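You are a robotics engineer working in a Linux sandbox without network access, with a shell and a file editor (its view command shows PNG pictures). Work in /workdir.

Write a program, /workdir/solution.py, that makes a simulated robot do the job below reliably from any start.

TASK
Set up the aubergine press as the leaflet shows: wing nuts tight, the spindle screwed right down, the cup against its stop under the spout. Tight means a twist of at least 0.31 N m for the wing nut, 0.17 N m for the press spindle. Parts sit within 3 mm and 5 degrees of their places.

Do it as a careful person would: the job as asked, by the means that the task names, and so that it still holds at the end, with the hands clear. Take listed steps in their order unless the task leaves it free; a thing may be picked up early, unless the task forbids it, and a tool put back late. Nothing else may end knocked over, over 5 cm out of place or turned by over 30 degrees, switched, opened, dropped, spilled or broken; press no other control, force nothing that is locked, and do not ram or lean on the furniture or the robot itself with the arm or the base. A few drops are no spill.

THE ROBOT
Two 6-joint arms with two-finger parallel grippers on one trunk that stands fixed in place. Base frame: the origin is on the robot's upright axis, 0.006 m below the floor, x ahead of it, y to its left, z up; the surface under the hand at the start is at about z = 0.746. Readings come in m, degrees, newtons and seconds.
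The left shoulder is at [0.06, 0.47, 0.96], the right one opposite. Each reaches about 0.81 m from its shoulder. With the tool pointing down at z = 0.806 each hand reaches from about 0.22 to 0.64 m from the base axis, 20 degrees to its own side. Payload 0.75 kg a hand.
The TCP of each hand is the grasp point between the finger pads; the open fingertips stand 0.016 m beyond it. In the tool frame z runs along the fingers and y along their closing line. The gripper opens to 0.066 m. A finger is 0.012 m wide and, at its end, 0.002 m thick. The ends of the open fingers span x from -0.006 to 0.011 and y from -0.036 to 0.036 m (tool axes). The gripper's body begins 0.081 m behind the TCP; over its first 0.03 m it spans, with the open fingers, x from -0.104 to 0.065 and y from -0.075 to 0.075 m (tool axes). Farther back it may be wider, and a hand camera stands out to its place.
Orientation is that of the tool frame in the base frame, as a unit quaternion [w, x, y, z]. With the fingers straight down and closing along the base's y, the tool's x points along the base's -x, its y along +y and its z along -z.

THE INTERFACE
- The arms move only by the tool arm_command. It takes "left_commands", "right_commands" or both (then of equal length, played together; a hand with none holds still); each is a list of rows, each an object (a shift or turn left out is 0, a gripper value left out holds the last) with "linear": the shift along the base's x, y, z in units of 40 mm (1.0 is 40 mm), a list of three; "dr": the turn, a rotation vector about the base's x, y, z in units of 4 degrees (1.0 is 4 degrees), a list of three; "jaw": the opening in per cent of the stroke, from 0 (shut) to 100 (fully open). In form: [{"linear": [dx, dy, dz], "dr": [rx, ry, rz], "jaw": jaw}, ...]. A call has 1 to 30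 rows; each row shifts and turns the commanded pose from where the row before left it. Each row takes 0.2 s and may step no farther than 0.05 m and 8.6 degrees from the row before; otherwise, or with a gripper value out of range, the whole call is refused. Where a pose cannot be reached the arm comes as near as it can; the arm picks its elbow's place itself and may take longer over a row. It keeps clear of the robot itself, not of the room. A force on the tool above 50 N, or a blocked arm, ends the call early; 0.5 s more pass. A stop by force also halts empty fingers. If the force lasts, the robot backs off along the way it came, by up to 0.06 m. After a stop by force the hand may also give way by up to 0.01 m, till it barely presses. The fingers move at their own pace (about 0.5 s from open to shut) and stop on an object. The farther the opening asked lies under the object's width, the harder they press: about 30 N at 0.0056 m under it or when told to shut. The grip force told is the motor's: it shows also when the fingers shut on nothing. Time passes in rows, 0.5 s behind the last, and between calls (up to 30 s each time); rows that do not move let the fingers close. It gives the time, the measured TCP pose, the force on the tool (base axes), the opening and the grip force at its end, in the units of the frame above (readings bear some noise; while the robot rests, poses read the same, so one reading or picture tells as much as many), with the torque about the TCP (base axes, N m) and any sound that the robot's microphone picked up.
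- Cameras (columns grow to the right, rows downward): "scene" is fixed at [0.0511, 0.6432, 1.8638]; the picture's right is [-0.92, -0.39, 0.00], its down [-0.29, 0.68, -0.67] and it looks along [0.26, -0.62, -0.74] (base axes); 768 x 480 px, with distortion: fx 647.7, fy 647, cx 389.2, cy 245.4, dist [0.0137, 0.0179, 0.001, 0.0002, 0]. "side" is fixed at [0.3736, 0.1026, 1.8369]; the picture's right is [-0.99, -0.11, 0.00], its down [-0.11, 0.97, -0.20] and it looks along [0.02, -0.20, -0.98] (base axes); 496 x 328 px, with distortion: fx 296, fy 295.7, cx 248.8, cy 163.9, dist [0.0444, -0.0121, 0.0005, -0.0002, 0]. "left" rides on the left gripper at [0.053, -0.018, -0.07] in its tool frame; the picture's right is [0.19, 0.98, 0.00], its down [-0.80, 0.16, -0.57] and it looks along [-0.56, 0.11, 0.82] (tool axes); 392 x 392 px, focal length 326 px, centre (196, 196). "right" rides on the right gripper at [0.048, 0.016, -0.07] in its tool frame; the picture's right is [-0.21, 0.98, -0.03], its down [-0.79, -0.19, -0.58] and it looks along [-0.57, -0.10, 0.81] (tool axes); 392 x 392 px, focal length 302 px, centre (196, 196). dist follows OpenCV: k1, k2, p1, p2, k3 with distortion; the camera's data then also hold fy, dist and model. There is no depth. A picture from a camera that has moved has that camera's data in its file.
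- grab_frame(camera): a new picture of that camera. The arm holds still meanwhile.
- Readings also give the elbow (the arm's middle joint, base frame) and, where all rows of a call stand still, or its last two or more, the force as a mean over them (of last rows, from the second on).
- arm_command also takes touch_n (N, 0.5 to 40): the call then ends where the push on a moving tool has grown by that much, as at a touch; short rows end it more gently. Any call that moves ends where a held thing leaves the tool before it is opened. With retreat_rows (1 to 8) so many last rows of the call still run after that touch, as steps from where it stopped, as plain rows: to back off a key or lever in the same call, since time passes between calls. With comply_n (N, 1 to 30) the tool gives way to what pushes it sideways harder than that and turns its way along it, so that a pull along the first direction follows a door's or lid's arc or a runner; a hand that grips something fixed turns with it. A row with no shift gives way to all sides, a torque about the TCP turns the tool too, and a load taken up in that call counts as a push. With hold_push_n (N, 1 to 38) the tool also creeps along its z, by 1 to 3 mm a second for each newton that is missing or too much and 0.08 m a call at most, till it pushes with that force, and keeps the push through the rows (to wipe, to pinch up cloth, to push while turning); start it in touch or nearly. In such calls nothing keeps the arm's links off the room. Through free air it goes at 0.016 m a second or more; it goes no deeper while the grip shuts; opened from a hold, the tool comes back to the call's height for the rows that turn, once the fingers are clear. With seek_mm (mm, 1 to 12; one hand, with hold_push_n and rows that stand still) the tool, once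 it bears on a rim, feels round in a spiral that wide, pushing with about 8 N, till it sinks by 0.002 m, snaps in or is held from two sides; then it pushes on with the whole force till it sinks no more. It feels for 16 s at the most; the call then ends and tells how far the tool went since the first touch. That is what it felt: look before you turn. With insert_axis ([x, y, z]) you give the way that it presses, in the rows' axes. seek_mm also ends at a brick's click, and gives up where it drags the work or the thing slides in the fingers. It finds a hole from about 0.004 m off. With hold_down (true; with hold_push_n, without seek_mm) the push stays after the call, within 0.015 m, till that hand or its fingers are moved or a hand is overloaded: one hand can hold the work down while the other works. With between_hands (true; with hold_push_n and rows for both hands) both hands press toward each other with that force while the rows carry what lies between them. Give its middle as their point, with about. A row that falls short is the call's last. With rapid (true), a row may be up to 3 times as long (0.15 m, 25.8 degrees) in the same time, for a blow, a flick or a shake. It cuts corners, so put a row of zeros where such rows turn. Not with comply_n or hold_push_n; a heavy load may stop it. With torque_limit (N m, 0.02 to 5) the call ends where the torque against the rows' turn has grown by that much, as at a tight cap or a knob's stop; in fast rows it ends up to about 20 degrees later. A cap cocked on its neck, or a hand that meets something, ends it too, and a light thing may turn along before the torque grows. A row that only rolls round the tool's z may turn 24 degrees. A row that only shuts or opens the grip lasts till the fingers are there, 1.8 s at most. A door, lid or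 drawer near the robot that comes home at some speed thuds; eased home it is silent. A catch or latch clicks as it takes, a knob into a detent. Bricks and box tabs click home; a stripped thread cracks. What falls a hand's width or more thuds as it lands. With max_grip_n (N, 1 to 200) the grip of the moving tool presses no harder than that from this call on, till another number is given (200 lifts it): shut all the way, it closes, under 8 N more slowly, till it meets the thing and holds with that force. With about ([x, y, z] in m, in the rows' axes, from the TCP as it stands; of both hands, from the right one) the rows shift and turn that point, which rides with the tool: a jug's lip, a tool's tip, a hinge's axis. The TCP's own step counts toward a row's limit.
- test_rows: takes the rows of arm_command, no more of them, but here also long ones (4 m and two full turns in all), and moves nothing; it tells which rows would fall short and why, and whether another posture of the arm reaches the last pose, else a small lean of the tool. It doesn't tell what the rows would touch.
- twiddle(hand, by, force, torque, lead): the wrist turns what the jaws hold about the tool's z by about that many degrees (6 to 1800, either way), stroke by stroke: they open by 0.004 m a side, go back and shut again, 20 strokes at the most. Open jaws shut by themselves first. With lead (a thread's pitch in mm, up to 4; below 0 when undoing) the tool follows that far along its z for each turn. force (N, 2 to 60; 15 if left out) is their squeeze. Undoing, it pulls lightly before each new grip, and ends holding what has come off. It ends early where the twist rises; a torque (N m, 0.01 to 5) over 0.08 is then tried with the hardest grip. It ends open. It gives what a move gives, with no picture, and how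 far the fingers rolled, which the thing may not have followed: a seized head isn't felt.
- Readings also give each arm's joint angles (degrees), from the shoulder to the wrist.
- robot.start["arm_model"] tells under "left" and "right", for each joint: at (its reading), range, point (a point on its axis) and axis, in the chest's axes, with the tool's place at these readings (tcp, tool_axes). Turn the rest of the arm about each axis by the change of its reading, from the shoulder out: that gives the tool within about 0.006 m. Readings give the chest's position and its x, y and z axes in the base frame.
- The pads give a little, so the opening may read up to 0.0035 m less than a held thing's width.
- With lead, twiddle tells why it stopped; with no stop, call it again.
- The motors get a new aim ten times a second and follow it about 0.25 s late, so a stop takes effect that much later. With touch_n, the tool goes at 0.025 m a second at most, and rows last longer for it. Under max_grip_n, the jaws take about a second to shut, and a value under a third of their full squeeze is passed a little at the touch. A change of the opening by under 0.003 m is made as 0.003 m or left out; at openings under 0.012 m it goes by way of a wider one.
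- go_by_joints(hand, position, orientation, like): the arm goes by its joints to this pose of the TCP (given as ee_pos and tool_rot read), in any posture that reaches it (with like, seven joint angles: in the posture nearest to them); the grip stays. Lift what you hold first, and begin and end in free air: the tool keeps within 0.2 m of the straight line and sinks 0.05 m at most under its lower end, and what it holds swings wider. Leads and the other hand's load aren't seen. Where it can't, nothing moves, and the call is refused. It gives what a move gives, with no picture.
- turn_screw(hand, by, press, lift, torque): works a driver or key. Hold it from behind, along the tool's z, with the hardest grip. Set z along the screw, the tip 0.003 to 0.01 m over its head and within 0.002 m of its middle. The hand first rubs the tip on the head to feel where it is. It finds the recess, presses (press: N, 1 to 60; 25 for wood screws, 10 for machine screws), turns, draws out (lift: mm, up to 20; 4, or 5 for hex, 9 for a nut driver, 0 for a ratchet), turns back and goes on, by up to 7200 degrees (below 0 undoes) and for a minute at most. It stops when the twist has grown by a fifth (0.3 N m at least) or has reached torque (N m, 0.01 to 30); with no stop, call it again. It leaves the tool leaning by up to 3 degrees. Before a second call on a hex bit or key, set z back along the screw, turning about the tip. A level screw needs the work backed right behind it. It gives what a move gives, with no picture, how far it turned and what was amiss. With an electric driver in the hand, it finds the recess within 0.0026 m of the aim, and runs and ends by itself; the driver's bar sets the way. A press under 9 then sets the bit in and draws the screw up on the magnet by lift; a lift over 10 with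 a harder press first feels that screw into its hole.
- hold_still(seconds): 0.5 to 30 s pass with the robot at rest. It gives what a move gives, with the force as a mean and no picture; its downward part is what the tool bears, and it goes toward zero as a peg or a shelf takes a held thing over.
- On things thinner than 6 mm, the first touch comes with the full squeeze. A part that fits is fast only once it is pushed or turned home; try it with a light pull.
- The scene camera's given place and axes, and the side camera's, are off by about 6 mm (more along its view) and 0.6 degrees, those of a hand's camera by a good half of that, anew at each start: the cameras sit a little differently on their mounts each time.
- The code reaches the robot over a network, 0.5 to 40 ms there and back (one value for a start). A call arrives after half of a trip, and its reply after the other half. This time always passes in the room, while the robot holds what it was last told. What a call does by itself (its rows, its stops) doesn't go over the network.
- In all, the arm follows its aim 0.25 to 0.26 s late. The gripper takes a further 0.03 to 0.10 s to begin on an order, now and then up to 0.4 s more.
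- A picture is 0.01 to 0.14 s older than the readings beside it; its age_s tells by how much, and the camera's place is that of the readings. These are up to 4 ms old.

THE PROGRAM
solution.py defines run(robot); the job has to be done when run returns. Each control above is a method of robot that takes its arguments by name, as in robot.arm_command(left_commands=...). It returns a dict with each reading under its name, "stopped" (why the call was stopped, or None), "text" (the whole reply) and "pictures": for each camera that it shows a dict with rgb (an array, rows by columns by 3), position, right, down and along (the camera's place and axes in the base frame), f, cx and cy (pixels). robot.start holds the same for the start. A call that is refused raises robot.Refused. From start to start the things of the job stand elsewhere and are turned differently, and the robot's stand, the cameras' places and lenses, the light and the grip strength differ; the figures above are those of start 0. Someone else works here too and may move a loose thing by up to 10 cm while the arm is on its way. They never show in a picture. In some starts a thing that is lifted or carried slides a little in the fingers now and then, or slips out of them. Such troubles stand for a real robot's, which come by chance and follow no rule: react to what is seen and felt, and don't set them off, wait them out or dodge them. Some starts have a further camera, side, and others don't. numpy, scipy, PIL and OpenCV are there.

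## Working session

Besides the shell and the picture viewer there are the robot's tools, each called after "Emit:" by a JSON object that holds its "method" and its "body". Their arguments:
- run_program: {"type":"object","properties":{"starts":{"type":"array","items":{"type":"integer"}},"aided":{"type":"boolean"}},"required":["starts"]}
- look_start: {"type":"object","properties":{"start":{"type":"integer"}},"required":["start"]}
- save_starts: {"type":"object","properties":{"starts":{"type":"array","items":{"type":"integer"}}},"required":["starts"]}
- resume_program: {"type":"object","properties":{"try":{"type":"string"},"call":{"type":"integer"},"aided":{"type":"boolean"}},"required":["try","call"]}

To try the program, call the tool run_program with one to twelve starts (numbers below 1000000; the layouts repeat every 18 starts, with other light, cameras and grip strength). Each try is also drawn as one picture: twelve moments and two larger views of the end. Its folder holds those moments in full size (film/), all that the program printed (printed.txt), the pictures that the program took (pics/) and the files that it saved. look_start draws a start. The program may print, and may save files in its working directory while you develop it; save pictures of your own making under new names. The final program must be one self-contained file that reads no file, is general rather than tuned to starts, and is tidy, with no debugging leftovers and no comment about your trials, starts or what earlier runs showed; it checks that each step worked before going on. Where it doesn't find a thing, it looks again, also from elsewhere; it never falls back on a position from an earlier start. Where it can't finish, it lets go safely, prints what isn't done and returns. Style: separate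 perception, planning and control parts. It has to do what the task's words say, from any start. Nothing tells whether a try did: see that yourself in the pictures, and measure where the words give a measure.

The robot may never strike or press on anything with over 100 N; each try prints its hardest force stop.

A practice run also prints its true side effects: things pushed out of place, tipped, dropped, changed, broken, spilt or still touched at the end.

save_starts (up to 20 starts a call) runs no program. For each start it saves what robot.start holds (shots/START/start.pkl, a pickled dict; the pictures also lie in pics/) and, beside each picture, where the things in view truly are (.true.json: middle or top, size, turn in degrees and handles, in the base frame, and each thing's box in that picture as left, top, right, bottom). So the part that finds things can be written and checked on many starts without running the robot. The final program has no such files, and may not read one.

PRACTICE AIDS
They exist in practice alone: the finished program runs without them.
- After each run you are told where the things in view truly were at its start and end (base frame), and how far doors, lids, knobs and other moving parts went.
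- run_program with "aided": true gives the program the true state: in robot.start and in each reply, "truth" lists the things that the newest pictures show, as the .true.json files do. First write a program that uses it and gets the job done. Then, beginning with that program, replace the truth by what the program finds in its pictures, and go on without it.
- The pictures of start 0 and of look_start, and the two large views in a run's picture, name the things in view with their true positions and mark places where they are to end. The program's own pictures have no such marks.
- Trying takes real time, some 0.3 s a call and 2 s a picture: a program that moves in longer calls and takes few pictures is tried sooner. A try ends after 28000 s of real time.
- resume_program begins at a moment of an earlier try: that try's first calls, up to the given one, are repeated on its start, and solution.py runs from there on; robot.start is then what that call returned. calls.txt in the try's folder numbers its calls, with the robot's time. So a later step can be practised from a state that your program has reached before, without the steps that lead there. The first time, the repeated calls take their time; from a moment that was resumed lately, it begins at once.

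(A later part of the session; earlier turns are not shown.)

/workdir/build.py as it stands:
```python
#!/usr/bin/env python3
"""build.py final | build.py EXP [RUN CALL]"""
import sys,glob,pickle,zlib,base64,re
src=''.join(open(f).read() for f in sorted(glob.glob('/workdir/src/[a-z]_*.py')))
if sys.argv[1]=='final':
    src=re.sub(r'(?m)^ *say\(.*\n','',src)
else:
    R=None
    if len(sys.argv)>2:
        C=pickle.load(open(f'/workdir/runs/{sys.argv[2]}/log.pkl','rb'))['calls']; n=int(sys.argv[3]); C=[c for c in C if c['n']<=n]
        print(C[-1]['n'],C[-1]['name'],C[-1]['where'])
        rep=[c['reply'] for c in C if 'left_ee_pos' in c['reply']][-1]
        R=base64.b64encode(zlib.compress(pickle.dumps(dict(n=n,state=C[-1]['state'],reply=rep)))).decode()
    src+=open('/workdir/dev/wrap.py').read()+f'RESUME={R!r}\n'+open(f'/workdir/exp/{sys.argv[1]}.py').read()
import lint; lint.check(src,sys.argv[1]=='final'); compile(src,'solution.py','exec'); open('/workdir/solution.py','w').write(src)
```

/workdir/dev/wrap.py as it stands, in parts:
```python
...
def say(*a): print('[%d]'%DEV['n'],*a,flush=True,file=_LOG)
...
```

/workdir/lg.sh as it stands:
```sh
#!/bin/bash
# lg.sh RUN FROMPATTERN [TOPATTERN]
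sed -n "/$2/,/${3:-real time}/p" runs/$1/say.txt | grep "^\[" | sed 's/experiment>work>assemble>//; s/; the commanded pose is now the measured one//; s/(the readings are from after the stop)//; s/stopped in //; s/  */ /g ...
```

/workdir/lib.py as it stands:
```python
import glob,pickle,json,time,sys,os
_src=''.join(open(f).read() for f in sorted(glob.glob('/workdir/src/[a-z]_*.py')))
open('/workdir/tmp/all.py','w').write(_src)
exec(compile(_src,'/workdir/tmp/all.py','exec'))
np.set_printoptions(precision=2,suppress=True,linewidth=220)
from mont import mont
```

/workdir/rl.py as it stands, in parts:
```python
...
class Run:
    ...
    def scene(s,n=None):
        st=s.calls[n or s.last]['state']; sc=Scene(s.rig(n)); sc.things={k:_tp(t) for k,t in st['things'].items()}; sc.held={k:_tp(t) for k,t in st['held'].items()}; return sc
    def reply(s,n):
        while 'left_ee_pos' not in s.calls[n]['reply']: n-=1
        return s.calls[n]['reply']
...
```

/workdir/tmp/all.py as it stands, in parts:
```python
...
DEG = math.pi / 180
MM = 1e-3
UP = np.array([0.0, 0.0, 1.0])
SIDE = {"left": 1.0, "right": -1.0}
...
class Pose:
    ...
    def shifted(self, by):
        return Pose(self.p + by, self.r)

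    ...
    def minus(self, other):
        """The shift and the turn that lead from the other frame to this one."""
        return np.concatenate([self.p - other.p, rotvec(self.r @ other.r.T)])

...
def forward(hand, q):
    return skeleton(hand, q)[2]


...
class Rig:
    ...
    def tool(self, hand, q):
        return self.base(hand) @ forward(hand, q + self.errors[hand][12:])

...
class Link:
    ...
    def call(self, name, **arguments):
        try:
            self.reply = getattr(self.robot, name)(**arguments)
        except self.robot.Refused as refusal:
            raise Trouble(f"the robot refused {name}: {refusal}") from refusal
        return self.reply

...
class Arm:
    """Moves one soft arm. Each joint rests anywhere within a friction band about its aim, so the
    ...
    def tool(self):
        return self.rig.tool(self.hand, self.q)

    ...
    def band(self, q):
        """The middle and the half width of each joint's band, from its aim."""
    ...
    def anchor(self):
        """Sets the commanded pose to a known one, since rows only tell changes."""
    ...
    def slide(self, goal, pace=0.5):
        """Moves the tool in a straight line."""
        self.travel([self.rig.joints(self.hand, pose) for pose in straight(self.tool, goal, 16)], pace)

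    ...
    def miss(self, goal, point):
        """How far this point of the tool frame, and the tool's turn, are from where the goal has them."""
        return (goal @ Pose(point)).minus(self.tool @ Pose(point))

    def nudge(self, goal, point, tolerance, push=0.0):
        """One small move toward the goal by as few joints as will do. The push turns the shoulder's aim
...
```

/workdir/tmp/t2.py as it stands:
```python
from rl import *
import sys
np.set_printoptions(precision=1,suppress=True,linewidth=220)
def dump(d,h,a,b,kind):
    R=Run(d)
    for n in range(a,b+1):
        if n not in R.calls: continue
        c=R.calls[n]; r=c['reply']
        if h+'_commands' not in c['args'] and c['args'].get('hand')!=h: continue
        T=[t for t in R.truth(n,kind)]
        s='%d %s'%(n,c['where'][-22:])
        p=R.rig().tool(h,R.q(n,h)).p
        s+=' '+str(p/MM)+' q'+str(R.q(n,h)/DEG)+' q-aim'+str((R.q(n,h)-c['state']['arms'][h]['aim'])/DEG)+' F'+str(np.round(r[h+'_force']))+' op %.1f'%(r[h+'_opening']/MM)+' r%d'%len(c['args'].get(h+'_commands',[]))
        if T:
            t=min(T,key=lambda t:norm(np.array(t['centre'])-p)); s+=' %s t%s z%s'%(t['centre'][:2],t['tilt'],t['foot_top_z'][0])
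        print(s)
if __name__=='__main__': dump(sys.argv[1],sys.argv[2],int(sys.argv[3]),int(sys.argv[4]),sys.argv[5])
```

```bash
cd /workdir && cat > tmp/drift.py <<'E'
from rl import *
np.set_printoptions(precision=1,suppress=True,linewidth=220)
for d in sys.argv[1:]:
    R=Run(d)
    for h in SIDE:
        a=Arm.__new__(Arm); a.hand=h; a.load=0; a.bias=0; rows=[]; N=0
        def flush():
            global rows
            if len(rows)>3:
                X=np.array(rows); print(d,h,'calls %d-%d rows %d'%(X[0,0],X[-1,0],N),'cart',np.median(X[:,1:7],0),'joint',np.median(X[:,7:],0))
            rows=[]
        for n,c in R.calls.items():
            r=c['reply']
            if c['name']=='go_by_joints' and c['args']['hand']==h: flush(); print('  anchor',n); N=0
            if h+'_commands' not in c['args']: continue
            N+=len(c['args'][h+'_commands'])
            if r['stopped'] or 'out of reach' in r['text']: flush(); print('  stop',n); continue
            if len(c['args'][h+'_commands'])>=30 or 'jaws' in c['where'] or 'basket' in str([t[0] for t in c['state']['held'].values()]): continue
            q=R.q(n,h); aim=c['state']['arms'][h]['aim']; m=a.band(q)[0]
            e=forward(h,q-m).minus(forward(h,aim)); rows.append([n,*e[:3]/MM,*e[3:]/DEG,*(q-m-aim)/DEG])
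            if len(rows)==40: flush()
        flush()
E
./py tmp/drift.py 014_start12 014_start6 014_start11
```

```text
  anchor 3
014_start12 left calls 8-69 rows 361 cart [ 0.1 -0.3  1.2 -0.  -0.2  0.1] joint [-0.1 -0.1 -0.   0.1  0.2 -0.1]
  stop 84
  anchor 85
  stop 87
  anchor 88
014_start12 left calls 92-219 rows 465 cart [ 0.5 -0.4  9.2 -0.2 -0.3 -0.1] joint [-0.  -0.5 -0.1  0.2 -0.  -0.2]
014_start12 left calls 249-447 rows 975 cart [ 1.  -0.6  8.6 -0.3 -0.5 -0. ] joint [ 0.1 -0.6 -0.3 -0.3  0.   0.3]
014_start12 left calls 449-523 rows 1240 cart [ 5.6  0.3  5.2  0.  -0.1 -0.1] joint [-0.4  0.4 -2.2  0.3  1.2 -0.7]
  stop 524
  anchor 525
014_start12 left calls 527-637 rows 659 cart [ 1.4  0.6  1.4  0.1 -0.2  0.1] joint [-0.1 -0.7  0.3  0.1 -0.1 -0.1]
014_start12 left calls 639-730 rows 1216 cart [ 1.1  1.2 -3.3  0.1  0.3  0. ] joint [-0.3  0.4  0.4  0.1 -0.3 -0.1]
  anchor 5
014_start12 right calls 34-187 rows 650 cart [ 3.6 -1.6 -7.7 -0.4  0.7  0.4] joint [-0.5  1.1 -1.1  0.6  0.8 -1.1]
014_start12 right calls 221-275 rows 881 cart [ 4.8  0.1 -2.7 -0.6  0.2  0.5] joint [-0.7  0.8 -0.5 -0.2 -0.7 -0.6]
014_start12 right calls 278-395 rows 1361 cart [5.2 0.6 6.  0.3 0.  0.7] joint [-0.6  0.1 -1.1  1.3 -0.5 -2. ]
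014_start12 right calls 396-405 rows 1392 cart [11.7  0.8 15.8  0.  -2.7 -0. ] joint [-0.3 -1.9 -0.9 -1.1  1.   0.6]
  stop 406
  anchor 407
014_start12 right calls 409-587 rows 526 cart [ 1.  -0.   2.4  0.  -0.3 -0. ] joint [-0.  -0.3 -0.5 -0.1  0.1  0.1]
014_start12 right calls 589-756 rows 1118 cart [ 3.1 -0.2 -5.9 -0.4  0.4 -0.1] joint [-0.2  1.1 -0.1 -0.  -0.1 -0. ]
  anchor 3
014_start6 left calls 8-71 rows 393 cart [ 0.3 -0.3  1.2  0.  -0.2  0.1] joint [-0.1 -0.4  0.   0.2  0.  -0.1]
  stop 98
  anchor 99
  stop 101
  anchor 102
014_start6 left calls 106-166 rows 248 cart [-0.1 -0.7 12.5 -0.3 -0.7 -0. ] joint [ 0.  -1.2  0.   0.1 -0.1 -0.1]
014_start6 left calls 168-409 rows 888 cart [-0.1  0.5  7.9 -0.3 -0.4 -0. ] joint [-0.  -1.  -0.1 -0.1  0.2  0. ]
014_start6 left calls 411-464 rows 1107 cart [ 1.5  0.5  8.1 -0.  -0.4  0.1] joint [-0.1  0.  -1.  -0.2  1.  -0. ]
014_start6 left calls 465-533 rows 1457 cart [ 1.7  2.1  9.7  0.3 -0.6 -0.1] joint [-0.1 -1.  -0.4 -0.8  0.4 -0.2]
014_start6 left calls 534-582 rows 1788 cart [-0.6  0.3  9.3  0.  -0.1 -0.1] joint [ 0.  -0.8 -0.2 -0.2  0.2 -0.1]
014_start6 left calls 584-631 rows 2079 cart [-0.6  0.7 11.   0.1 -0.4 -0.1] joint [ 0.  -1.3  0.  -0.7  0.3  0. ]
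014_start6 left calls 633-685 rows 2456 cart [-1.4  0.1  8.1  0.1 -0.1 -0.2] joint [ 0.1 -1.   0.2 -0.2  0.4 -0.2]
014_start6 left calls 687-744 rows 2920 cart [-1.5 -0.  12.1  0.1 -0.1 -0.3] joint [ 0.1 -1.2 -0.1 -0.1  0.7 -0.3]
014_start6 left calls 745-808 rows 3424 cart [-1.6 -0.5  6.2  0.2 -0.1 -0.4] joint [ 0.1 -0.6 -0.2 -0.1  0.7 -0.2]
014_start6 left calls 809-860 rows 3806 cart [-2.2 -1.1 13.8  0.1 -0.1 -0.1] joint [ 0.3 -1.2 -0.4 -0.6  0.9  0.5]
014_start6 left calls 861-895 rows 4007 cart [-3.  -0.9 13.1  0.3 -0.1 -0. ] joint [ 0.3 -1.3 -0.4 -1.1  0.9  0.9]
  stop 896
  anchor 897
014_start6 left calls 899-958 rows 419 cart [-0.4 -1.5  3.9 -0.2 -0.3  0. ] joint [ 0.1 -0.1 -0.1 -0.  -0.1  0.2]
014_start6 left calls 959-1840 rows 900 cart [-1.2 -1.5 -0.  -0.4  0.4  0. ] joint [-0.   0.  -0.2  0.5 -0.1 -0.5]
014_start6 left calls 1841-1867 rows 1033 cart [-1.8 -2.3  1.2  0.4  0.8  0. ] joint [ 0.1  0.1 -1.   1.4  1.2 -1. ]
  anchor 5
014_start6 right calls 34-213 rows 580 cart [ 2.3 -1.9 -3.7 -0.6  0.4  0.2] joint [-0.2  0.7 -0.6 -1.2  0.4  0.4]
014_start6 right calls 214-313 rows 901 cart [ 1.2 -2.1  7.  -0.5 -0.7  0.3] joint [-0.2 -0.5 -0.6 -0.9  0.5 -0. ]
014_start6 right calls 314-345 rows 1109 cart [ 2.6 -2.  -4.3 -0.8 -0.6  0.4] joint [-0.1  0.6 -0.6 -0.8 -0.5 -0. ]
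  stop 347
  anchor 348
014_start6 right calls 350-972 rows 583 cart [ 1.5 -0.2  6.1  0.1 -0.5  0. ] joint [-0.  -0.7 -0.2 -0.1  0.   0.1]
014_start6 right calls 988-1045 rows 882 cart [ 2.5 -0.5 -0.6 -0.3  0.3  0.1] joint [-0.2  0.5 -1.3 -0.1  0.9 -0.1]
014_start6 right calls 1048-1116 rows 1359 cart [ 2.7 -0.9  8.7 -0.1 -0.3  0. ] joint [-0.3 -0.4 -1.2  0.1  0.5 -0.5]
014_start6 right calls 1117-1187 rows 1881 cart [ 2.5  0.   9.2 -0.1 -0.1 -0. ] joint [-0.2 -0.2 -1.5  0.   0.7 -0.3]
014_start6 right calls 1189-1244 rows 2309 cart [ 3.3  0.7  9.3 -0.1 -0.3  0.2] joint [-0.2  0.2 -2.  -0.2  0.9 -0.2]
  stop 1246
  anchor 1247
014_start6 right calls 1248-1260 rows 74 cart [ 0.6  0.   5.8  0.3 -0.8 -0. ] joint [-0.  -0.4 -0.3 -0.1 -0.   0. ]
  stop 1262
  anchor 1263
014_start6 right calls 1264-1329 rows 405 cart [-0.  -1.1 12.9  0.6 -0.9  0. ] joint [-0.1 -1.2 -0.  -0.1 -0.1 -0.1]
  stop 1335
  anchor 1336
014_start6 right calls 1337-1390 rows 411 cart [ 0.6 -1.5 12.   0.9 -0.6 -0. ] joint [-0.2 -1.2  0.2  0.1 -0.5 -0.1]
014_start6 right calls 1391-1451 rows 932 cart [ 0.6 -0.3 12.6  0.8 -0.5 -0. ] joint [-0.1 -1.  -0.3  0.2 -0.  -0.1]
014_start6 right calls 1452-1510 rows 1420 cart [ 0.6 -0.2 12.9  0.7 -0.5 -0.2] joint [-0.1 -0.6 -0.5  0.1  0.2 -0.1]
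014_start6 right calls 1511-1522 rows 1558 cart [ 0.6 -1.5 14.5  1.  -0.8 -0.1] joint [-0.2 -1.  -0.3  0.4 -0.  -0.4]
  stop 1525
  anchor 1526
014_start6 right calls 1527-1578 rows 423 cart [ 0.5 -0.8 14.2  0.9 -0.7  0.2] joint [-0.2 -1.2 -0.   0.2 -0.2 -0.3]
014_start6 right calls 1579-1636 rows 848 cart [ 0.7 -0.4  6.9  0.3 -0.4  0.2] joint [-0.1 -0.9 -0.2  0.1  0.  -0.1]
014_start6 right calls 1638-1688 rows 1288 cart [ 0.6 -1.7 13.1  0.8 -0.7  0.3] joint [-0.2 -1.1 -0.   0.3 -0.3 -0.4]
014_start6 right calls 1690-1743 rows 1753 cart [ 0.9 -0.9 12.6  0.6 -0.7  0.3] joint [-0.3 -1.1 -0.   0.5 -0.2 -0.8]
014_start6 right calls 1744-1804 rows 2227 cart [ 1.2 -0.   1.1  0.2 -0.2  0.1] joint [-0.1  0.3 -0.4  0.3 -0.  -0.4]
014_start6 right calls 1805-1832 rows 2352 cart [ 3.   0.7 -7.2 -0.   0.7  0.4] joint [-0.2  1.3 -0.2 -0.3  0.1  0.2]
  anchor 3
014_start11 left calls 8-141 rows 594 cart [ 0.9 -0.2  4.7 -0.1 -0.1  0.1] joint [-0.  -0.7 -0.1 -0.   0.1  0.1]
014_start11 left calls 142-237 rows 982 cart [ 0.5 -0.8  9.3 -0.4 -0.5  0.1] joint [ 0.  -0.9 -0.4 -0.1  0.2  0.1]
014_start11 left calls 238-454 rows 1700 cart [ 0.7 -1.2 10.6 -0.5 -0.4 -0. ] joint [ 0.1 -1.2 -0.2  0.   0.1  0.2]
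014_start11 left calls 455-521 rows 2263 cart [-0.7 -1.1 13.2 -0.3 -0.5 -0.1] joint [ 0.1 -0.4 -0.3  0.   0.2 -0. ]
  stop 524
  anchor 525
014_start11 left calls 526-592 rows 555 cart [-0.7 -1.1  9.3 -0.3 -0.3 -0.1] joint [ 0.1 -0.9 -0.1  0.   0.2  0.1]
014_start11 left calls 593-642 rows 1022 cart [-0.3 -0.5 12.  -0.3 -0.5 -0.2] joint [ 0.  -0.7 -0.3  0.1  0.1 -0.1]
  stop 645
  anchor 646
014_start11 left calls 647-695 rows 398 cart [-1.8 -1.8 12.8 -0.5 -0.9 -0.1] joint [ 0.2 -1.2  0.2  0.1 -0.3 -0.1]
014_start11 left calls 696-754 rows 887 cart [-0.4 -1.8  4.5 -0.2 -0.4 -0.2] joint [ 0.1 -0.3 -0.1 -0.1 -0.  -0. ]
014_start11 left calls 755-1160 rows 1309 cart [ 0.9 -0.3  0.7 -0.1 -0.1 -0.2] joint [-0.   0.1 -0.1 -0.  -0.1 -0.1]
  anchor 5
014_start11 right calls 34-261 rows 730 cart [ 1.   0.   6.6  0.  -0.5 -0.1] joint [-0.  -0.9 -0.1 -0.1 -0.  -0. ]
014_start11 right calls 264-322 rows 1001 cart [ 1.5 -1.5 12.9  0.4 -1.3 -0.2] joint [-0.1 -1.5  0.1  0.2 -0.  -0.2]
014_start11 right calls 324-393 rows 1197 cart [-0.6 -1.3  7.  -0.1 -0.9  0. ] joint [-0.2 -1.3  1.  -0.  -0.3 -0.6]
014_start11 right calls 394-807 rows 1608 cart [-0.8 -1.7  8.   0.2 -0.6  0.1] joint [-0.2 -1.2  1.1  0.2 -0.1 -0.6]
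014_start11 right calls 808-869 rows 1917 cart [ 2.3 -2.1  6.3  0.1 -0.3  0.2] joint [-0.3 -0.5 -0.2  0.   0.1 -0.6]
014_start11 right calls 870-938 rows 2419 cart [ 2.6 -2.5  7.2  0.1 -0.3  0.4] joint [-0.4 -0.3 -0.5  0.1  0.2 -0.8]
014_start11 right calls 940-1011 rows 2961 cart [ 3.3 -2.6  7.7  0.1 -0.5  0.4] joint [-0.3 -0.4 -0.5 -0.1  0.2 -0.7]
  stop 1014
  anchor 1015
014_start11 right calls 1016-1058 rows 287 cart [ 3.9 -2.2  7.9 -0.  -0.6  0.1] joint [-0.4 -0.6 -0.2 -0.  -0.3 -0.4]
014_start11 right calls 1059-1074 rows 413 cart [ 2.2 -0.6 10.   0.4 -0.8  0.1] joint [-0.1 -0.9 -0.1 -0.1 -0.4 -0.1]
  stop 1076
  anchor 1077
014_start11 right calls 1078-1123 rows 304 cart [ 1.7 -1.3  9.9  0.5 -0.7  0.1] joint [-0.3 -1.   0.1  0.1 -0.3 -0.3]
014_start11 right calls 1124-1182 rows 638 cart [ 0.5 -0.7 -0.1  0.  -0.2 -0. ] joint [-0.   0.1 -0.1 -0.  -0.1 -0. ]
014_start11 right calls 1185-1242 rows 1105 cart [-1.3 -0.5 11.1  0.5 -0.6  0.1] joint [ 0.1 -1.4  0.3 -0.1 -0.3  0. ]
  stop 1245
  anchor 1246
014_start11 right calls 1247-1300 rows 407 cart [-0.9 -0.8  9.7  0.5 -0.4  0. ] joint [-0.  -1.1  0.3  0.  -0.3  0. ]
014_start11 right calls 1301-1352 rows 837 cart [-0.6 -1.4 10.9  0.6 -0.6 -0.1] joint [-0.1 -1.3  0.4 -0.2 -0.3  0.1]
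```

```bash
cd /workdir && cat > tmp/anc.py <<'E'
from rl import *
np.set_printoptions(precision=1,suppress=True,linewidth=220)
for d in sys.argv[1:]:
    R=Run(d)
    for n,c in R.calls.items():
        if c['name']=='go_by_joints':
            h=c['args']['hand']; e=forward(h,R.q(n,h)).minus(forward(h,R.q(n-1,h)))
            print(d,n,'dt %.1f'%(R.reply(n)['clock']-R.reply(n-1)['clock']),e[:3]/MM,e[3:]/DEG,c['where'][-60:],(R.reply(n-1)['stopped'] or '')[28:70],np.round(R.reply(n-1)[h+'_force']))
    print(R.calls[3]['reply']['text'][:600])
E
./py tmp/anc.py 014_start12 014_start6 014_start11 014_start8 014_start17 | grep -v "^left\|^right\|^chest\|^clock"
```

```text
014_start12 3 dt 0.8 [0. 0. 0.] [0. 0. 0.] experiment>get_ready>anchor  [11.  4.  8.]
014_start12 5 dt 0.7 [ 0.  -0.1 -0.1] [ 0.  0. -0.] experiment>get_ready>anchor  [12. -4.  4.]
014_start12 85 dt 0.7 [-0.1 -0.1  0.3] [-0. -0.  0.] riment>work>assemble>bring>insert>slide>travel>follow>anchor : the force on the tool passed its limit a [-10.  10.  -4.]
014_start12 88 dt 0.8 [-0.1 -0.1  0. ] [ 0.1  0.1 -0. ] assemble>make_safe>put_back>insert>move>travel>follow>anchor : the force on the tool passed its limit a [-22.  25.  -3.]
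014_start12 407 dt 0.7 [-0.2  0.2 -0.5] [-0.  -0.1  0.1] xperiment>work>assemble>bring>take>reach>settle>nudge>anchor ): the force on the tool passed its limit  [0. 2. 5.]
014_start12 525 dt 0.9 [ 0.7 -1.9  4.2] [-0.2 -0.4  0.7] experiment>work>assemble>bring>insert>engage>relax>anchor  [-8.  6. -1.]
014_start6 3 dt 0.8 [ 0.1  0.1 -0.2] [0.1 0.  0. ] experiment>get_ready>anchor  [10.  4.  7.]
014_start6 5 dt 0.8 [-0.1  0.   0. ] [0. 0. 0.] experiment>get_ready>anchor  [12. -3.  6.]
014_start6 99 dt 0.8 [0.4 0.6 1.1] [ 0.2 -0.  -0.2] experiment>work>assemble>bring>insert>settle>nudge>anchor : the force on the tool passed its limit a [-3.  1. -2.]
014_start6 102 dt 0.8 [ 0.4 -0.2  0.5] [ 0.1 -0.3 -0.3] assemble>make_safe>put_back>insert>move>travel>follow>anchor : the force on the tool passed its limit a [-20.  19.  -6.]
014_start6 348 dt 0.8 [-2.1  2.   1.4] [ 1.   0.7 -0.5] eriment>work>assemble>bring>insert>move>travel>follow>anchor ): the held thing left the tool; the comma [-5.  1. -0.]
014_start6 897 dt 0.8 [ 0.1 -0.1 -0. ] [-0.2 -0.1  0.2] ssemble>tighten>screw_down>stroke>swing>travel>follow>anchor : the held thing left the tool; the comman [-6.  6. -0.]
014_start6 1247 dt 0.7 [-0.  -0.1 -0. ] [ 0.2 -0.5  0.9] ssemble>tighten>screw_down>stroke>swing>travel>follow>anchor d): the torque grew by the amount asked; t [2. 1. 2.]
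014_start6 1263 dt 0.7 [-0.2 -0.1  0. ] [ 0.  0. -0.] ssemble>tighten>screw_down>stroke>swing>travel>follow>anchor d): the torque grew by the amount asked; t [11. 14.  8.]
014_start6 1336 dt 0.7 [ 0.2 -0.   0. ] [ 0.1 -0.1 -0.1] ssemble>tighten>screw_down>stroke>swing>travel>follow>anchor ): the torque grew by the amount asked; th [-10.  -4.   0.]
014_start6 1526 dt 0.8 [0. 0. 0.] [0. 0. 0.] ssemble>tighten>screw_down>stroke>swing>travel>follow>anchor ): the torque grew by the amount asked; th [2. 2. 2.]
014_start11 3 dt 0.8 [ 0.2 -0.1 -0.1] [ 0.  -0.1 -0. ] experiment>get_ready>anchor  [11.  4.  7.]
014_start11 5 dt 0.8 [ 0.  -0.1  0. ] [-0. -0. -0.] experiment>get_ready>anchor  [11. -3.  4.]
014_start11 525 dt 0.8 [-0.1  0.1  0. ] [-0.  0.  0.] ssemble>tighten>screw_down>stroke>swing>travel>follow>anchor ): the torque grew by the amount asked; th [ 23. -11.   7.]
014_start11 646 dt 0.8 [ 0. -0.  0.] [-0.  -0.1 -0. ] ssemble>tighten>screw_down>stroke>swing>travel>follow>anchor ): the torque grew by the amount asked; th [ 7. -6.  1.]
014_start11 1015 dt 0.8 [-0.1 -0.2 -0.3] [ 0. -0.  0.] ssemble>tighten>screw_down>stroke>swing>travel>follow>anchor ): the torque grew by the amount asked; th [-9. -4. -4.]
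014_start11 1077 dt 0.7 [ 0.  -0.1 -0.2] [-0.  -0.   0.1] ssemble>tighten>screw_down>stroke>swing>travel>follow>anchor ): the torque grew by the amount asked; th [-0.  0.  0.]
014_start11 1246 dt 0.8 [-0.1  0.1 -0.1] [-0.  -0.   0.1] ssemble>tighten>screw_down>stroke>swing>travel>follow>anchor ): the torque grew by the amount asked; th [-2.  0. -2.]
c
014_start8 3 dt 0.7 [0. 0. 0.] [-0.1 -0.   0.1] experiment>get_ready>anchor  [11.  4.  7.]
014_start8 5 dt 0.7 [-0.1 -0.   0. ] [-0. -0.  0.] experiment>get_ready>anchor  [ 6. -1.  2.]
014_start8 87 dt 0.8 [ 0.5  0.5 -0.9] [-0.1  0.2  0.3] riment>work>assemble>bring>insert>slide>travel>follow>anchor : the force on the tool passed its limit a [-7.  8. -4.]
014_start8 90 dt 0.8 [ 0.2 -0.1 -0.4] [0.  0.1 0.1] assemble>make_safe>put_back>insert>move>travel>follow>anchor : the force on the tool passed its limit a [-20.  25.  -4.]
014_start17 3 dt 0.7 [0. 0. 0.] [0. 0. 0.] experiment>get_ready>anchor  [12.  2.  8.]
014_start17 5 dt 0.7 [-0.2 -0.4 -0. ] [-0. -0.  0.] experiment>get_ready>anchor  [12. -3.  5.]
014_start17 88 dt 0.8 [-0.5  0.5 -0.7] [-0.   0.2  0.2] experiment>work>assemble>bring>insert>settle>nudge>anchor : the force on the tool passed its limit a [ 4. -4. -2.]
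014_start17 91 dt 0.8 [ 0.  -0.1  0.4] [0.1 0.1 0.1] assemble>make_safe>put_back>insert>move>travel>follow>anchor : the force on the tool passed its limit a [-20.  24.  -6.]
```

```bash
cd /workdir && for a in "12 68 100" "8 69 92" "17 80 93" "6 84 104"; do set -- $a; ./lg.sh 014_start$1 "= basket" "= plunger" | grep -v "fit#" | cut -c1-150; ./py tmp/t2.py 014_start$1 left $2 $3 basket | cut -c1-190; done
```

```text
[59] ===== basket clock 113
[59] LEG basket left 0.97 lean 45 cant 0 ((0, -47.4, 72), 0)
[70] opening 2.4 for 3.6
[72] load 1.2 [0.489, 0.195, 0.812] yaw -65.0 tilt 1 z [0.774, 0.85]
[84] STOPPED row 8 (left hand): the force on the tool passed its limit at 50 N bring>insert>slide>travel>follow
[85] MISHAP the left arm was stopped: row 8 (left hand): the force on the tool passed its limit at 50 N 
[87] STOPPED row 6 (left hand): the force on the tool passed its limit at 50 N make_safe>put_back>insert>move>travel>follow
[102] CHECK basket [-10.71 14.26 4.93] tilt 5.2 [0.554, -0.048, 0.849] yaw -136.0 tilt 6 z [0.806, 0.891]
[102] LEG basket right 0.70 lean 30 cant 0 ((0, 47.4, 72), 0)
[127] opening 3.2 for 3.6
[129] load 2.4 [0.555, -0.046, 0.887] yaw -134.0 tilt 5 z [0.844, 0.929]
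[151] left -0.1 [0.564, -0.059, 0.845] yaw -131.0 tilt 0 z [0.808, 0.882]
[155] centred [-0.34 -0.1 -1.19] [0.565, -0.06, 0.847] yaw -131.0 tilt 1 z [0.809, 0.884]
[165] CHECK basket [-1.29 -1. 0.59] tilt 0.6 [0.562, -0.06, 0.845] yaw -131.0 tilt 0 z [0.808, 0.882]
[165] ===== plunger clock 339
68 ake>reach>settle>nudge [494.3 149.5 816.6] q[ 50.   37.7  95.4 -68.1  40.2 111.3] q-aim[ 0.2  1.4  0.4 -0.1 -0.2  0.2] F[ 3. -5. -1.] op 23.8 r2 [0.491, 0.196] t0 z0.741
69 ake>reach>settle>nudge [494.7 149.9 816.7] q[ 49.9  37.8  95.4 -68.1  40.3 111.2] q-aim[ 0.3  1.4  0.3 -0.6 -0.1  0.5] F[ 3. -6. -2.] op 23.8 r2 [0.491, 0.196] t0 z0.741
70 >bring>take>grasp>jaws [494.8 150.  816.7] q[ 49.9  37.8  95.4 -68.2  40.3 111.7] q-aim[ 0.3  1.5  0.3 -0.8 -0.1  1. ] F[ 4. -5.  1.] op 2.4 r2 [0.492, 0.196] t0 z0.741
71 ft>slide>travel>follow [492.5 151.3 845.6] q[ 50.   34.   94.9 -62.5  42.5 105.1] q-aim[ 0.   3.1  0.6  0.9 -0.1 -0.1] F[  1.   0. -12.] op 2.4 r10 [0.489, 0.197] t1 z0.769
72 ft>slide>travel>follow [492.7 150.3 850.9] q[ 50.   33.3  95.2 -62.6  42.3 105.3] q-aim[ 0.1  2.9  0.   1.4  0.1 -0.3] F[ 11. -14. -10.] op 2.4 r6 [0.489, 0.195] t1 z0.774
74 ert>move>travel>follow [ 493.5  -37.5 1087.9] q[48.8 40.7 33.6  3.3 61.3 -3.7] q-aim[  0.5 -15.7  -4.2  -6.9  20.7  10.3] F[-23.  25. -17.] op 2.4 r30 [0.53, -0.011] t2 z1.009
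75 ert>move>travel>follow [523.  -82.3 900.3] q[ 48.4  57.5  38.    9.7  41.2 -13.2] q-aim[ 0.   1.1  0.1 -0.5  0.6  0.9] F[ 1. -1.  2.] op 2.4 r11 [0.562, -0.058] t2 z0.822
84 rt>slide>travel>follow [521.3 -83.6 884.6] q[ 48.7  57.5  41.3   9.8  37.1 -14.7] q-aim[-0.1  5.1 -0.3  0.3  0.8  0.5] F[-10.  10.  -4.] op 2.1 r9 [0.561, -0.06] t1 z0.807
85 e>travel>follow>anchor [521.2 -83.7 884.9] q[ 48.8  57.5  41.3   9.8  37.2 -14.6] q-aim[ 0. -0. -0. -0.  0.  0.] F[ 9. -9. -2.] op 2.1 r0 [0.561, -0.06] t1 z0.808
86 ssemble>make_safe>jaws [521.2 -83.7 884.9] q[ 48.8  57.5  41.3   9.8  37.2 -14.6] q-aim[ 0.1  2.2  0.4 -0.4  0.4  0.2] F[  9. -10.  -1.] op 2.1 r2 [0.561, -0.06] t1 z0.808
87 ert>move>travel>follow [512.9 -73.1 890. ] q[ 48.7  54.1  45.9   9.8  38.  -14.4] q-aim[  -1.1   20.7  -49.3   74.    -4.3 -119.2] F[-22.  25.  -3.] op 2.1 r30 [0.552, -0.049] t2 z0.812
88 e>travel>follow>anchor [512.8 -73.2 890. ] q[ 48.7  54.2  45.7   9.8  38.2 -14.4] q-aim[ 0.   0.1 -0.2  0.   0.2  0. ] F[  9. -10.  -2.] op 2.1 r0 [0.552, -0.049] t2 z0.812
89 e>put_back>lower>nudge [512.9 -73.4 889.6] q[ 48.7  54.2  45.8   9.7  38.  -14.4] q-aim[ 0.1  0.4  0.5 -0.4  0.1  0.2] F[-16.  19.   2.] op 2.1 r2 [0.552, -0.049] t2 z0.811
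90 e>put_back>lower>nudge [513.2 -74.7 889.2] q[ 48.7  54.5  45.3   9.7  38.  -14.4] q-aim[ 0.1  0.3 -0.1 -0.4  0.4  0.1] F[-19.  22.   3.] op 2.1 r2 [0.553, -0.05] t3 z0.811
91 e>put_back>lower>nudge [512.5 -75.  888.1] q[ 48.9  54.6  45.1   8.9  38.2 -14. ] q-aim[ 0.2 -0.3  0.3 -0.6 -0.2 -0. ] F[-18.  20.   5.] op 2.1 r2 [0.553, -0.05] t3 z0.81
92 e>put_back>lower>nudge [512.9 -75.4 887.8] q[ 49.   54.9  44.7   8.7  38.4 -13.8] q-aim[ 0.1 -0.2  0.   0.3 -0.1 -0.8] F[-19.  20.   5.] op 2.1 r2 [0.553, -0.05] t4 z0.81
93 >put_back>let_go>relax [512.4 -75.8 888. ] q[ 49.   54.8  44.7   8.7  38.4 -14. ] q-aim[ 0.1  1.8  0.3 -0.3  0.2  0. ] F[ 11. -11.   1.] op 2.1 r2 [0.553, -0.051] t4 z0.81
94 e>put_back>let_go>jaws [512.6 -75.8 888.1] q[ 49.   54.9  44.6   8.8  38.5 -14.1] q-aim[ 0.1  1.9  0.2 -0.2  0.3 -0.1] F[ 10. -10.   0.] op 10.1 r2 [0.554, -0.048] t6 z0.806
95 e>put_back>let_go>jaws [512.7 -75.8 888.1] q[ 49.   54.9  44.5   8.5  38.5 -13.8] q-aim[ 0.1  1.9  0.1 -0.5  0.4  0.2] F[ 10. -10.   0.] op 23.1 r2 [0.554, -0.048] t6 z0.806
96 aw>slide>travel>follow [513.1 -76.5 918.5] q[ 49.   53.9  40.8   7.8  43.3 -13.1] q-aim[-0.   3.4  0.  -0.   0.5 -0.4] F[ 2. -2. -7.] op 23.1 r8 [0.554, -0.048] t6 z0.806
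97 aw>slide>travel>follow [498.5 -53.5 947.1] q[ 48.9  48.8  42.5   5.8  52.  -11. ] q-aim[ 0.1  3.1 -0.1  0.1 -0.   0.1] F[ 18. -21.  -1.] op 23.1 r9 [0.554, -0.048] t6 z0.806
98 assemble>in_place>jaws [498.  -52.9 946.4] q[ 48.8  48.7  42.9   5.9  52.  -11. ] q-aim[ 0.1  3.   0.2  0.1 -0.1  0.1] F[ 24. -26.   2.] op 66.1 r2 [0.554, -0.048] t6 z0.806
99 ook>move>travel>follow [488.   10.9 950.8] q[47.8 43.  48.3 -2.3 64.7  2.6] q-aim[ 0.1  2.8  0.2 -0.1 -0.1  0. ] F[ 11. -10.  -3.] op 66.1 r8 [0.554, -0.048] t6 z0.806
[59] ===== basket clock 114
[59] LEG basket left 1.10 lean 45 cant 0 ((0, -47.4, 72), 0)
[70] opening 3.6 for 3.7
[72] load 3.2 [0.463, 0.161, 0.812] yaw -71.0 tilt 4 z [0.77, 0.854]
[86] STOPPED row 6 (left hand): the force on the tool passed its limit at 50 N bring>insert>slide>travel>follow
[87] MISHAP the left arm was stopped: row 6 (left hand): the force on the tool passed its limit at 50 N 
[89] STOPPED row 4 (left hand): the force on the tool passed its limit at 50 N make_safe>put_back>insert>move>travel>follow
[103] CHECK basket [-1.96 1.51 0.7 ] tilt 0.2 [0.548, -0.068, 0.847] yaw -127.0 tilt 0 z [0.809, 0.885]
[103] ===== plunger clock 250
69 ake>reach>settle>nudge [461.1 117.8 816.7] q[ 54.4  35.8  99.6 -72.6  37.2 113.9] q-aim[0.  1.4 0.4 0.1 0.3 0.3] F[ 0.  0. -0.] op 24.1 r2 [0.461, 0.164] t0 z0.741
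70 >bring>take>grasp>jaws [461.3 117.6 816.9] q[ 54.4  35.8  99.5 -72.5  37.3 114.1] q-aim[0.  1.4 0.3 0.2 0.3 0.5] F[ 2. -3. -0.] op 3.6 r2 [0.46, 0.162] t0 z0.741
71 ft>slide>travel>follow [458.4 120.3 840. ] q[ 54.3  32.4  99.4 -66.1  38.9 107.2] q-aim[-0.   3.6  1.   0.7 -0.3  0.5] F[  1.  -0. -15.] op 3.4 r10 [0.459, 0.164] t3 z0.759
72 ft>slide>travel>follow [460.8 117.6 852.5] q[ 54.4  31.2  99.1 -66.2  39.2 106.8] q-aim[-0.   3.5  0.9  1.2 -0.1  0. ] F[  2.  -1. -15.] op 3.4 r7 [0.463, 0.161] t4 z0.77
74 ert>move>travel>follow [ 300.3  248.5 1135.5] q[ 66.6 -23.1 109.8 -42.3  74.3  73.5] q-aim[ 15.8 -81.   78.9 -44.4  28.3  78.2] F[ -6.   9. -12.] op 3.4 r30 [0.302, 0.292] t4 z1.053
75 ert>move>travel>follow [ 475.1  -64.2 1005.3] q[ 54.8  40.3  49.9 -10.6  47.4  15.2] q-aim[  4.  -17.6  19.  -12.6   1.4  19.9] F[-17.  22.  -9.] op 3.6 r30 [0.505, -0.035] t4 z0.923
76 ert>move>travel>follow [516.  -94.2 909.8] q[51.  59.7 31.1  2.  47.  -3.7] q-aim[ 0.2  1.7  0.2 -0.   1.1  1. ] F[-23.  26.  -6.] op 3.6 r12 [0.55, -0.071] t4 z0.827
86 rt>slide>travel>follow [512.  -93.1 891.8] q[51.6 59.8 33.9  0.  45.3 -2.7] q-aim[-0.4  5.8 -0.6  2.   1.4  0.6] F[-7.  8. -4.] op 3.4 r8 [0.546, -0.069] t2 z0.811
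87 e>travel>follow>anchor [512.5 -92.6 890.9] q[51.5 59.7 34.1  0.1 45.1 -2.5] q-aim[-0.1 -0.   0.2  0.  -0.2  0.2] F[-7. 11. -8.] op 3.4 r0 [0.546, -0.068] t2 z0.811
88 ssemble>make_safe>jaws [512.5 -92.6 891. ] q[51.5 59.7 34.1  0.1 45.1 -2.5] q-aim[-0.1  2.8  0.8  0.   0.5  0.3] F[-9. 13. -8.] op 3.4 r2 [0.546, -0.068] t2 z0.811
89 ert>move>travel>follow [509.9 -91.4 887.7] q[51.6 59.1 35.9  0.3 44.4 -2.4] q-aim[ -3.   27.2 -58.8  58.6   0.8 -96.5] F[-20.  25.  -4.] op 3.1 r30 [0.546, -0.068] t2 z0.81
90 e>travel>follow>anchor [510.1 -91.5 887.3] q[51.5 59.3 35.4  0.3 44.7 -2.2] q-aim[-0.   0.2 -0.4 -0.   0.3  0.2] F[ 0. -1. -7.] op 3.1 r0 [0.546, -0.068] t2 z0.809
91 e>put_back>lower>nudge [511.4 -92.2 886.6] q[51.5 59.8 34.6  0.1 44.9 -1.7] q-aim[ 0.   1.3 -0.3 -0.3  0.9  0.6] F[-21.  26.  -2.] op 3.1 r2 [0.547, -0.068] t1 z0.809
92 e>put_back>lower>nudge [511.5 -92.4 886.5] q[51.5 59.9 34.5  0.3 44.9 -2. ] q-aim[-0.   0.5  0.4 -0.2 -0.   0.5] F[-2.  4.  5.] op 3.1 r2 [0.547, -0.068] t1 z0.809
[59] ===== basket clock 114
[59] LEG basket left 0.57 lean 45 cant 0 ((0, -47.4, 72), 0)
[69] opening 3.8 for 3.9
[71] load 4.7 [0.451, 0.151, 0.804] yaw -92.0 tilt 8 z [0.756, 0.852]
[87] STOPPED row 2 (left hand): the force on the tool passed its limit at 50 N bring>insert>settle>nudge
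[88] MISHAP the left arm was stopped: row 2 (left hand): the force on the tool passed its limit at 50 N 
[90] STOPPED row 4 (left hand): the force on the tool passed its limit at 50 N make_safe>put_back>insert>move>travel>follow
[104] CHECK basket [-2.13 0.8 0.99] tilt 0.3 [0.567, -0.016, 0.846] yaw -133.0 tilt 0 z [0.807, 0.886]
[104] ===== plunger clock 238
83 rt>slide>travel>follow [537.7 -48.2 898. ] q[ 49.4  54.3  43.2 -13.2  43.4  17.1] q-aim[-0.3  1.5  1.4  1.   0.   0.5] F[-23.  29.  -8.] op 4.2 r12 [0.567, -0.016] t2 z0.816
84 ng>insert>settle>nudge [538.  -50.1 898.8] q[ 49.4  54.2  43.6 -13.   42.4  17. ] q-aim[-0.   3.2  0.9  0.3  0.2  1.1] F[ 15. -19.  -5.] op 4.2 r2 [0.568, -0.018] t2 z0.816
85 ng>insert>settle>nudge [536.7 -48.1 895.4] q[ 49.4  54.3  43.7 -12.9  43.1  16.7] q-aim[-0.   5.5  0.8  0.2  0.2  1.5] F[ 31. -36. -11.] op 4.2 r2 [0.566, -0.016] t2 z0.813
86 ng>insert>settle>nudge [537.  -47.9 895.5] q[ 49.4  54.4  43.5 -12.9  43.2  16.4] q-aim[-0.   5.6  0.6  0.8  1.2  0.8] F[ 12. -14. -15.] op 4.2 r2 [0.567, -0.015] t2 z0.813
87 ng>insert>settle>nudge [536.6 -49.7 893.8] q[ 49.4  54.4  43.9 -12.6  42.3  16.5] q-aim[0.  5.7 1.1 0.6 0.2 1.7] F[ 4. -4. -2.] op 4.2 r2 [0.566, -0.018] t2 z0.811
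88 rt>settle>nudge>anchor [536.1 -49.2 893.1] q[ 49.4  54.3  44.2 -12.7  42.2  16.8] q-aim[ 0.  -0.1  0.3 -0.1 -0.   0.4] F[ -0.   1. -10.] op 4.2 r0 [0.566, -0.017] t3 z0.81
89 ssemble>make_safe>jaws [536.1 -49.2 893.2] q[ 49.4  54.3  44.2 -12.7  42.2  16.8] q-aim[0.  3.3 1.  0.2 0.5 0.9] F[ -9.  11. -11.] op 4.2 r2 [0.566, -0.017] t3 z0.81
90 ert>move>travel>follow [531.5 -48.5 886.5] q[ 49.7  53.9  46.  -12.8  41.4  17.3] q-aim[ -5.4  22.6 -48.3  42.6  -5.4 -75.9] F[-20.  24.  -6.] op 3.5 r30 [0.564, -0.016] t2 z0.807
91 e>travel>follow>anchor [531.5 -48.6 886.9] q[ 49.7  54.   45.6 -12.8  41.9  17.3] q-aim[ 0.   0.1 -0.4  0.   0.5 -0. ] F[ 2. -2. -9.] op 3.5 r0 [0.564, -0.016] t2 z0.808
92 e>put_back>lower>nudge [532.  -48.3 886.3] q[ 49.7  54.   46.  -13.1  41.4  17.4] q-aim[-0.   1.1  1.1  0.1  0.   0.7] F[-10.  14.  -2.] op 3.5 r2 [0.564, -0.016] t2 z0.807
93 e>put_back>lower>nudge [532.3 -48.6 885.5] q[ 49.7  54.1  45.8 -13.1  41.4  17.4] q-aim[-0.   0.9  0.5 -0.1  0.6  0.6] F[-3.  3.  3.] op 3.5 r2 [0.565, -0.016] t2 z0.806
[59] ===== basket clock 115
[59] LEG basket left 0.43 lean 38 cant 0 ((0, -47.4, 72), 0)
[72] opening 2.0 for 4.0
[74] load 3.6 [0.397, 0.176, 0.811] yaw -144.0 tilt 2 z [0.769, 0.854]
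[98] STOPPED row 2 (left hand): the force on the tool passed its limit at 50 N bring>insert>settle>nudge
[99] MISHAP the left arm was stopped: row 2 (left hand): the force on the tool passed its limit at 50 N 
[101] STOPPED row 4 (left hand): the force on the tool passed its limit at 50 N make_safe>put_back>insert>move>travel>follow
[116] CHECK basket [-0.03 0.69 1.68] tilt 0.1 [0.559, -0.014, 0.851] yaw 152.0 tilt 0 z [0.81, 0.891]
[116] ===== plunger clock 251
86 rt>slide>travel>follow [512.7 -36.1 908.4] q[ 47.6  47.1  52.4   2.1  42.3 -13.5] q-aim[-0.2  1.3  1.4  0.3  0.2  0.6] F[-21.  24.  -9.] op 3.2 r11 [0.555, -0.013] t5 z0.812
87 ng>insert>settle>nudge [511.6 -38.1 906.4] q[ 47.8  47.1  53.1   1.9  41.2 -13.6] q-aim[ 0.   4.7  1.2 -0.   0.2  0.7] F[ 26. -30. -10.] op 3.4 r2 [0.555, -0.015] t5 z0.81
88 ng>insert>settle>nudge [512.5 -37.6 905.5] q[ 47.7  47.2  53.1   2.1  41.  -13.8] q-aim[0.2 5.1 0.8 0.4 0.2 0.4] F[ 32. -36.  -7.] op 3.4 r2 [0.555, -0.015] t5 z0.808
89 ng>insert>settle>nudge [512.4 -37.6 905.5] q[ 47.7  47.2  53.1   2.1  41.  -13.8] q-aim[ 0.1  5.3  0.8  0.2 -0.3  1. ] F[ 26. -30. -12.] op 3.4 r2 [0.555, -0.015] t5 z0.808
90 ng>insert>settle>nudge [511.5 -36.6 905.5] q[ 47.7  47.1  53.1   1.9  41.6 -14.1] q-aim[0.1 5.3 0.7 0.  0.2 0.9] F[  8.  -9. -16.] op 3.4 r2 [0.554, -0.014] t5 z0.808
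91 ng>insert>settle>nudge [511.7 -37.1 905.9] q[ 47.7  47.1  53.    2.1  41.5 -14.1] q-aim[0.1 5.5 0.7 0.2 0.8 0.8] F[ 14. -15. -14.] op 3.4 r2 [0.555, -0.015] t5 z0.808
92 ng>insert>settle>nudge [512.  -36.9 906. ] q[ 47.7  47.1  52.9   1.9  41.6 -14.1] q-aim[0.1 5.6 0.7 0.  0.4 1.1] F[ 24. -26. -13.] op 3.4 r2 [0.555, -0.015] t5 z0.809
93 ng>insert>settle>nudge [511.7 -36.7 905.7] q[ 47.7  47.2  52.9   2.   41.7 -14.2] q-aim[0.1 5.8 0.7 0.2 0.6 0.6] F[ 20. -22. -15.] op 3.4 r2 [0.555, -0.015] t5 z0.808
94 ng>insert>settle>nudge [513.  -38.2 907.5] q[ 47.7  47.2  52.8   2.1  41.1 -14.2] q-aim[0.1 5.8 0.7 0.2 0.4 0.7] F[ 20. -23. -16.] op 3.6 r2 [0.556, -0.017] t6 z0.809
95 ng>insert>settle>nudge [511.7 -37.4 906.3] q[ 47.7  47.1  52.9   2.2  41.5 -14.1] q-aim[0.1 5.9 0.8 0.3 0.  0.7] F[ 20. -23. -16.] op 3.4 r2 [0.555, -0.016] t6 z0.808
96 ng>insert>settle>nudge [511.4 -36.6 905.7] q[ 47.7  47.1  52.9   1.9  41.8 -14.7] q-aim[ 0.1  6.   0.7 -0.   0.6  0.8] F[  8. -10. -19.] op 3.4 r2 [0.555, -0.015] t5 z0.808
97 ng>insert>settle>nudge [511.4 -36.6 905.8] q[ 47.7  47.2  52.8   2.   42.  -14.4] q-aim[0.1 6.2 0.6 0.2 1.2 0.3] F[ 15. -17. -16.] op 3.4 r2 [0.555, -0.015] t5 z0.808
98 ng>insert>settle>nudge [513.  -38.1 907.5] q[ 47.8  47.   53.1   1.7  40.8 -14.2] q-aim[ 0.1  6.1  1.  -0.1  0.   0.8] F[-3.  1. -2.] op 2.0 r2 [0.557, -0.014] t3 z0.809
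99 rt>settle>nudge>anchor [513.4 -37.4 908.6] q[ 47.7  47.   52.9   1.8  41.2 -14.6] q-aim[-0.1 -0.  -0.3  0.1  0.4 -0.4] F[  1.  -3. -12.] op 2.0 r0 [0.557, -0.014] t4 z0.808
100 ssemble>make_safe>jaws [514.  -37.9 909.5] q[ 47.7  47.   52.8   1.9  41.  -14.5] q-aim[0.  4.1 0.4 0.3 0.8 0.3] F[ 14. -15.  -7.] op 2.0 r2 [0.558, -0.014] t4 z0.808
101 ert>move>travel>follow [511.4 -36.3 903. ] q[ 47.7  46.9  54.    1.9  40.6 -14.6] q-aim[ -11.3   23.4  -48.2   48.1   -7.3 -102. ] F[-20.  19.  -6.] op 1.9 r30 [0.558, -0.013] t0 z0.81
102 e>travel>follow>anchor [511.8 -36.6 903.5] q[ 47.7  47.   53.8   1.9  40.6 -15. ] q-aim[-0.   0.  -0.1  0.   0.  -0.5] F[ 6. -6. -9.] op 1.9 r0 [0.558, -0.014] t0 z0.81
103 e>put_back>lower>nudge [512.5 -37.5 904.2] q[ 47.7  47.   53.9   2.   40.1 -15.6] q-aim[0.1 2.1 0.7 0.2 0.1 0.1] F[  9. -13.   1.] op 2.0 r2 [0.559, -0.014] t1 z0.81
104 e>put_back>lower>nudge [512.  -37.3 903. ] q[ 47.7  47.   53.9   2.3  40.2 -15.8] q-aim[ 0.1  1.7  0.8  0.4 -0.1 -0.2] F[ 1. -1. -2.] op 1.9 r2 [0.558, -0.014] t0 z0.81
```

```bash
cd /workdir && cat > exp/n1.py <<'E'
def experiment(j):
    h='left'; a=j.arms[h]; a.bias[:]=0; a.load=0
    a.anchor(); a.slide(a.tool.shifted(0.03*UP)); a.anchor()
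    base=a.tool; point=j.scene.held[h].pose.p
    j.link.call('hold_still',seconds=20); say('creep',a.miss(base,point)[:3]/MM)
    rows=Arm.send
    def byj(s,aims,rest=1,**k):
        pose=forward(s.hand,aims[-1]); x,y,z,w=Rotation.from_matrix(pose.r).as_quat()
        s.link.call('go_by_joints',hand=s.hand,position=pose.p.tolist(),orientation=[w,x,y,z],like=s.link.reply[s.hand+'_joint angles']); s.aim=aims[-1]
    tol=np.array([0.7*MM,0.7*MM,2*MM,0.8*DEG,0.8*DEG,0.8*DEG])
    for name,f in(('rows',rows),('joints',byj)):
        Arm.send=f; r=np.random.default_rng(1); a.anchor()
        for i in range(40):
            goal=base.shifted(r.standard_normal(3)*[1.5,1.5,3]*MM); q0=a.q; t=j.link.reply['clock']
            e=a.nudge(goal,point,tol)
            say(name,'step',(a.q-q0-e)/DEG,'err',e/DEG,'miss',a.miss(goal,point)[:3]/MM,'%.1f'%(j.link.reply['clock']-t))
    Arm.send=rows
E
python3 build.py n1 014_start12 497
```

```text
497 arm_command experiment>work>assemble>bring>insert>measure>park>move>travel>follow
ATTR? {'_replace', 'pt', 'detectAndCompute'}
```

Emit:
{"method": "resume_program", "body": {"try": "014_start12", "call": 497, "aided": true}}

```text
start 12: the program ran to its end; ended at 1080 s after 86 calls; force stops 3, the hardest at 50 N; side effects: press nut is still touched; picture: runs/015_start12/film.png
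truly, at the start (base frame, m): press basket middle [0.491, 0.196, 0.778], turned -65.0 degrees; wooden plunger middle [0.702, 0.18, 0.762], turned -96.0 degrees; spacer tube middle [0.571, -0.245, 0.843], turned -167.0 degrees; spacer tube middle [0.576, -0.282, 0.843], turned 90.0 degrees; crossbar middle [0.382, -0.374, 0.749], turned -109.0 degrees; drip cup middle [0.576, 0.215, 0.76], turned -67.0 degrees; wing nut middle [0.497, 0.328, 0.752], turned -96.0 degrees; wing nut middle [0.636, 0.302, 0.752], turned -158.0 degrees; press spindle middle [0.615, -0.358, 0.79], turned 150.0 degrees; peg block middle [0.601, -0.305, 0.766], turned -75.0 degrees
truly, at the end (base frame, m): press basket middle [0.563, -0.061, 0.845], turned -131.0 degrees; wooden plunger middle [0.562, -0.062, 0.877], turned -83.0 degrees; spacer tube middle [0.552, -0.142, 0.828], turned -155.0 degrees; spacer tube middle [0.575, 0.022, 0.828], turned 114.0 degrees; crossbar middle [0.564, -0.06, 0.908], turned 82.0 degrees; drip cup middle [0.576, 0.215, 0.76], turned -67.0 degrees; wing nut middle [0.581, 0.023, 0.978], turned -38.0 degrees; wing nut middle [0.636, 0.302, 0.752], turned -158.0 degrees; press spindle middle [0.615, -0.358, 0.79], turned 150.0 degrees; press leaflet middle [0.846, -0.174, 0.876], turned -89.0 degrees; peg block middle [0.601, -0.305, 0.766], turned -75.0 degrees
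```

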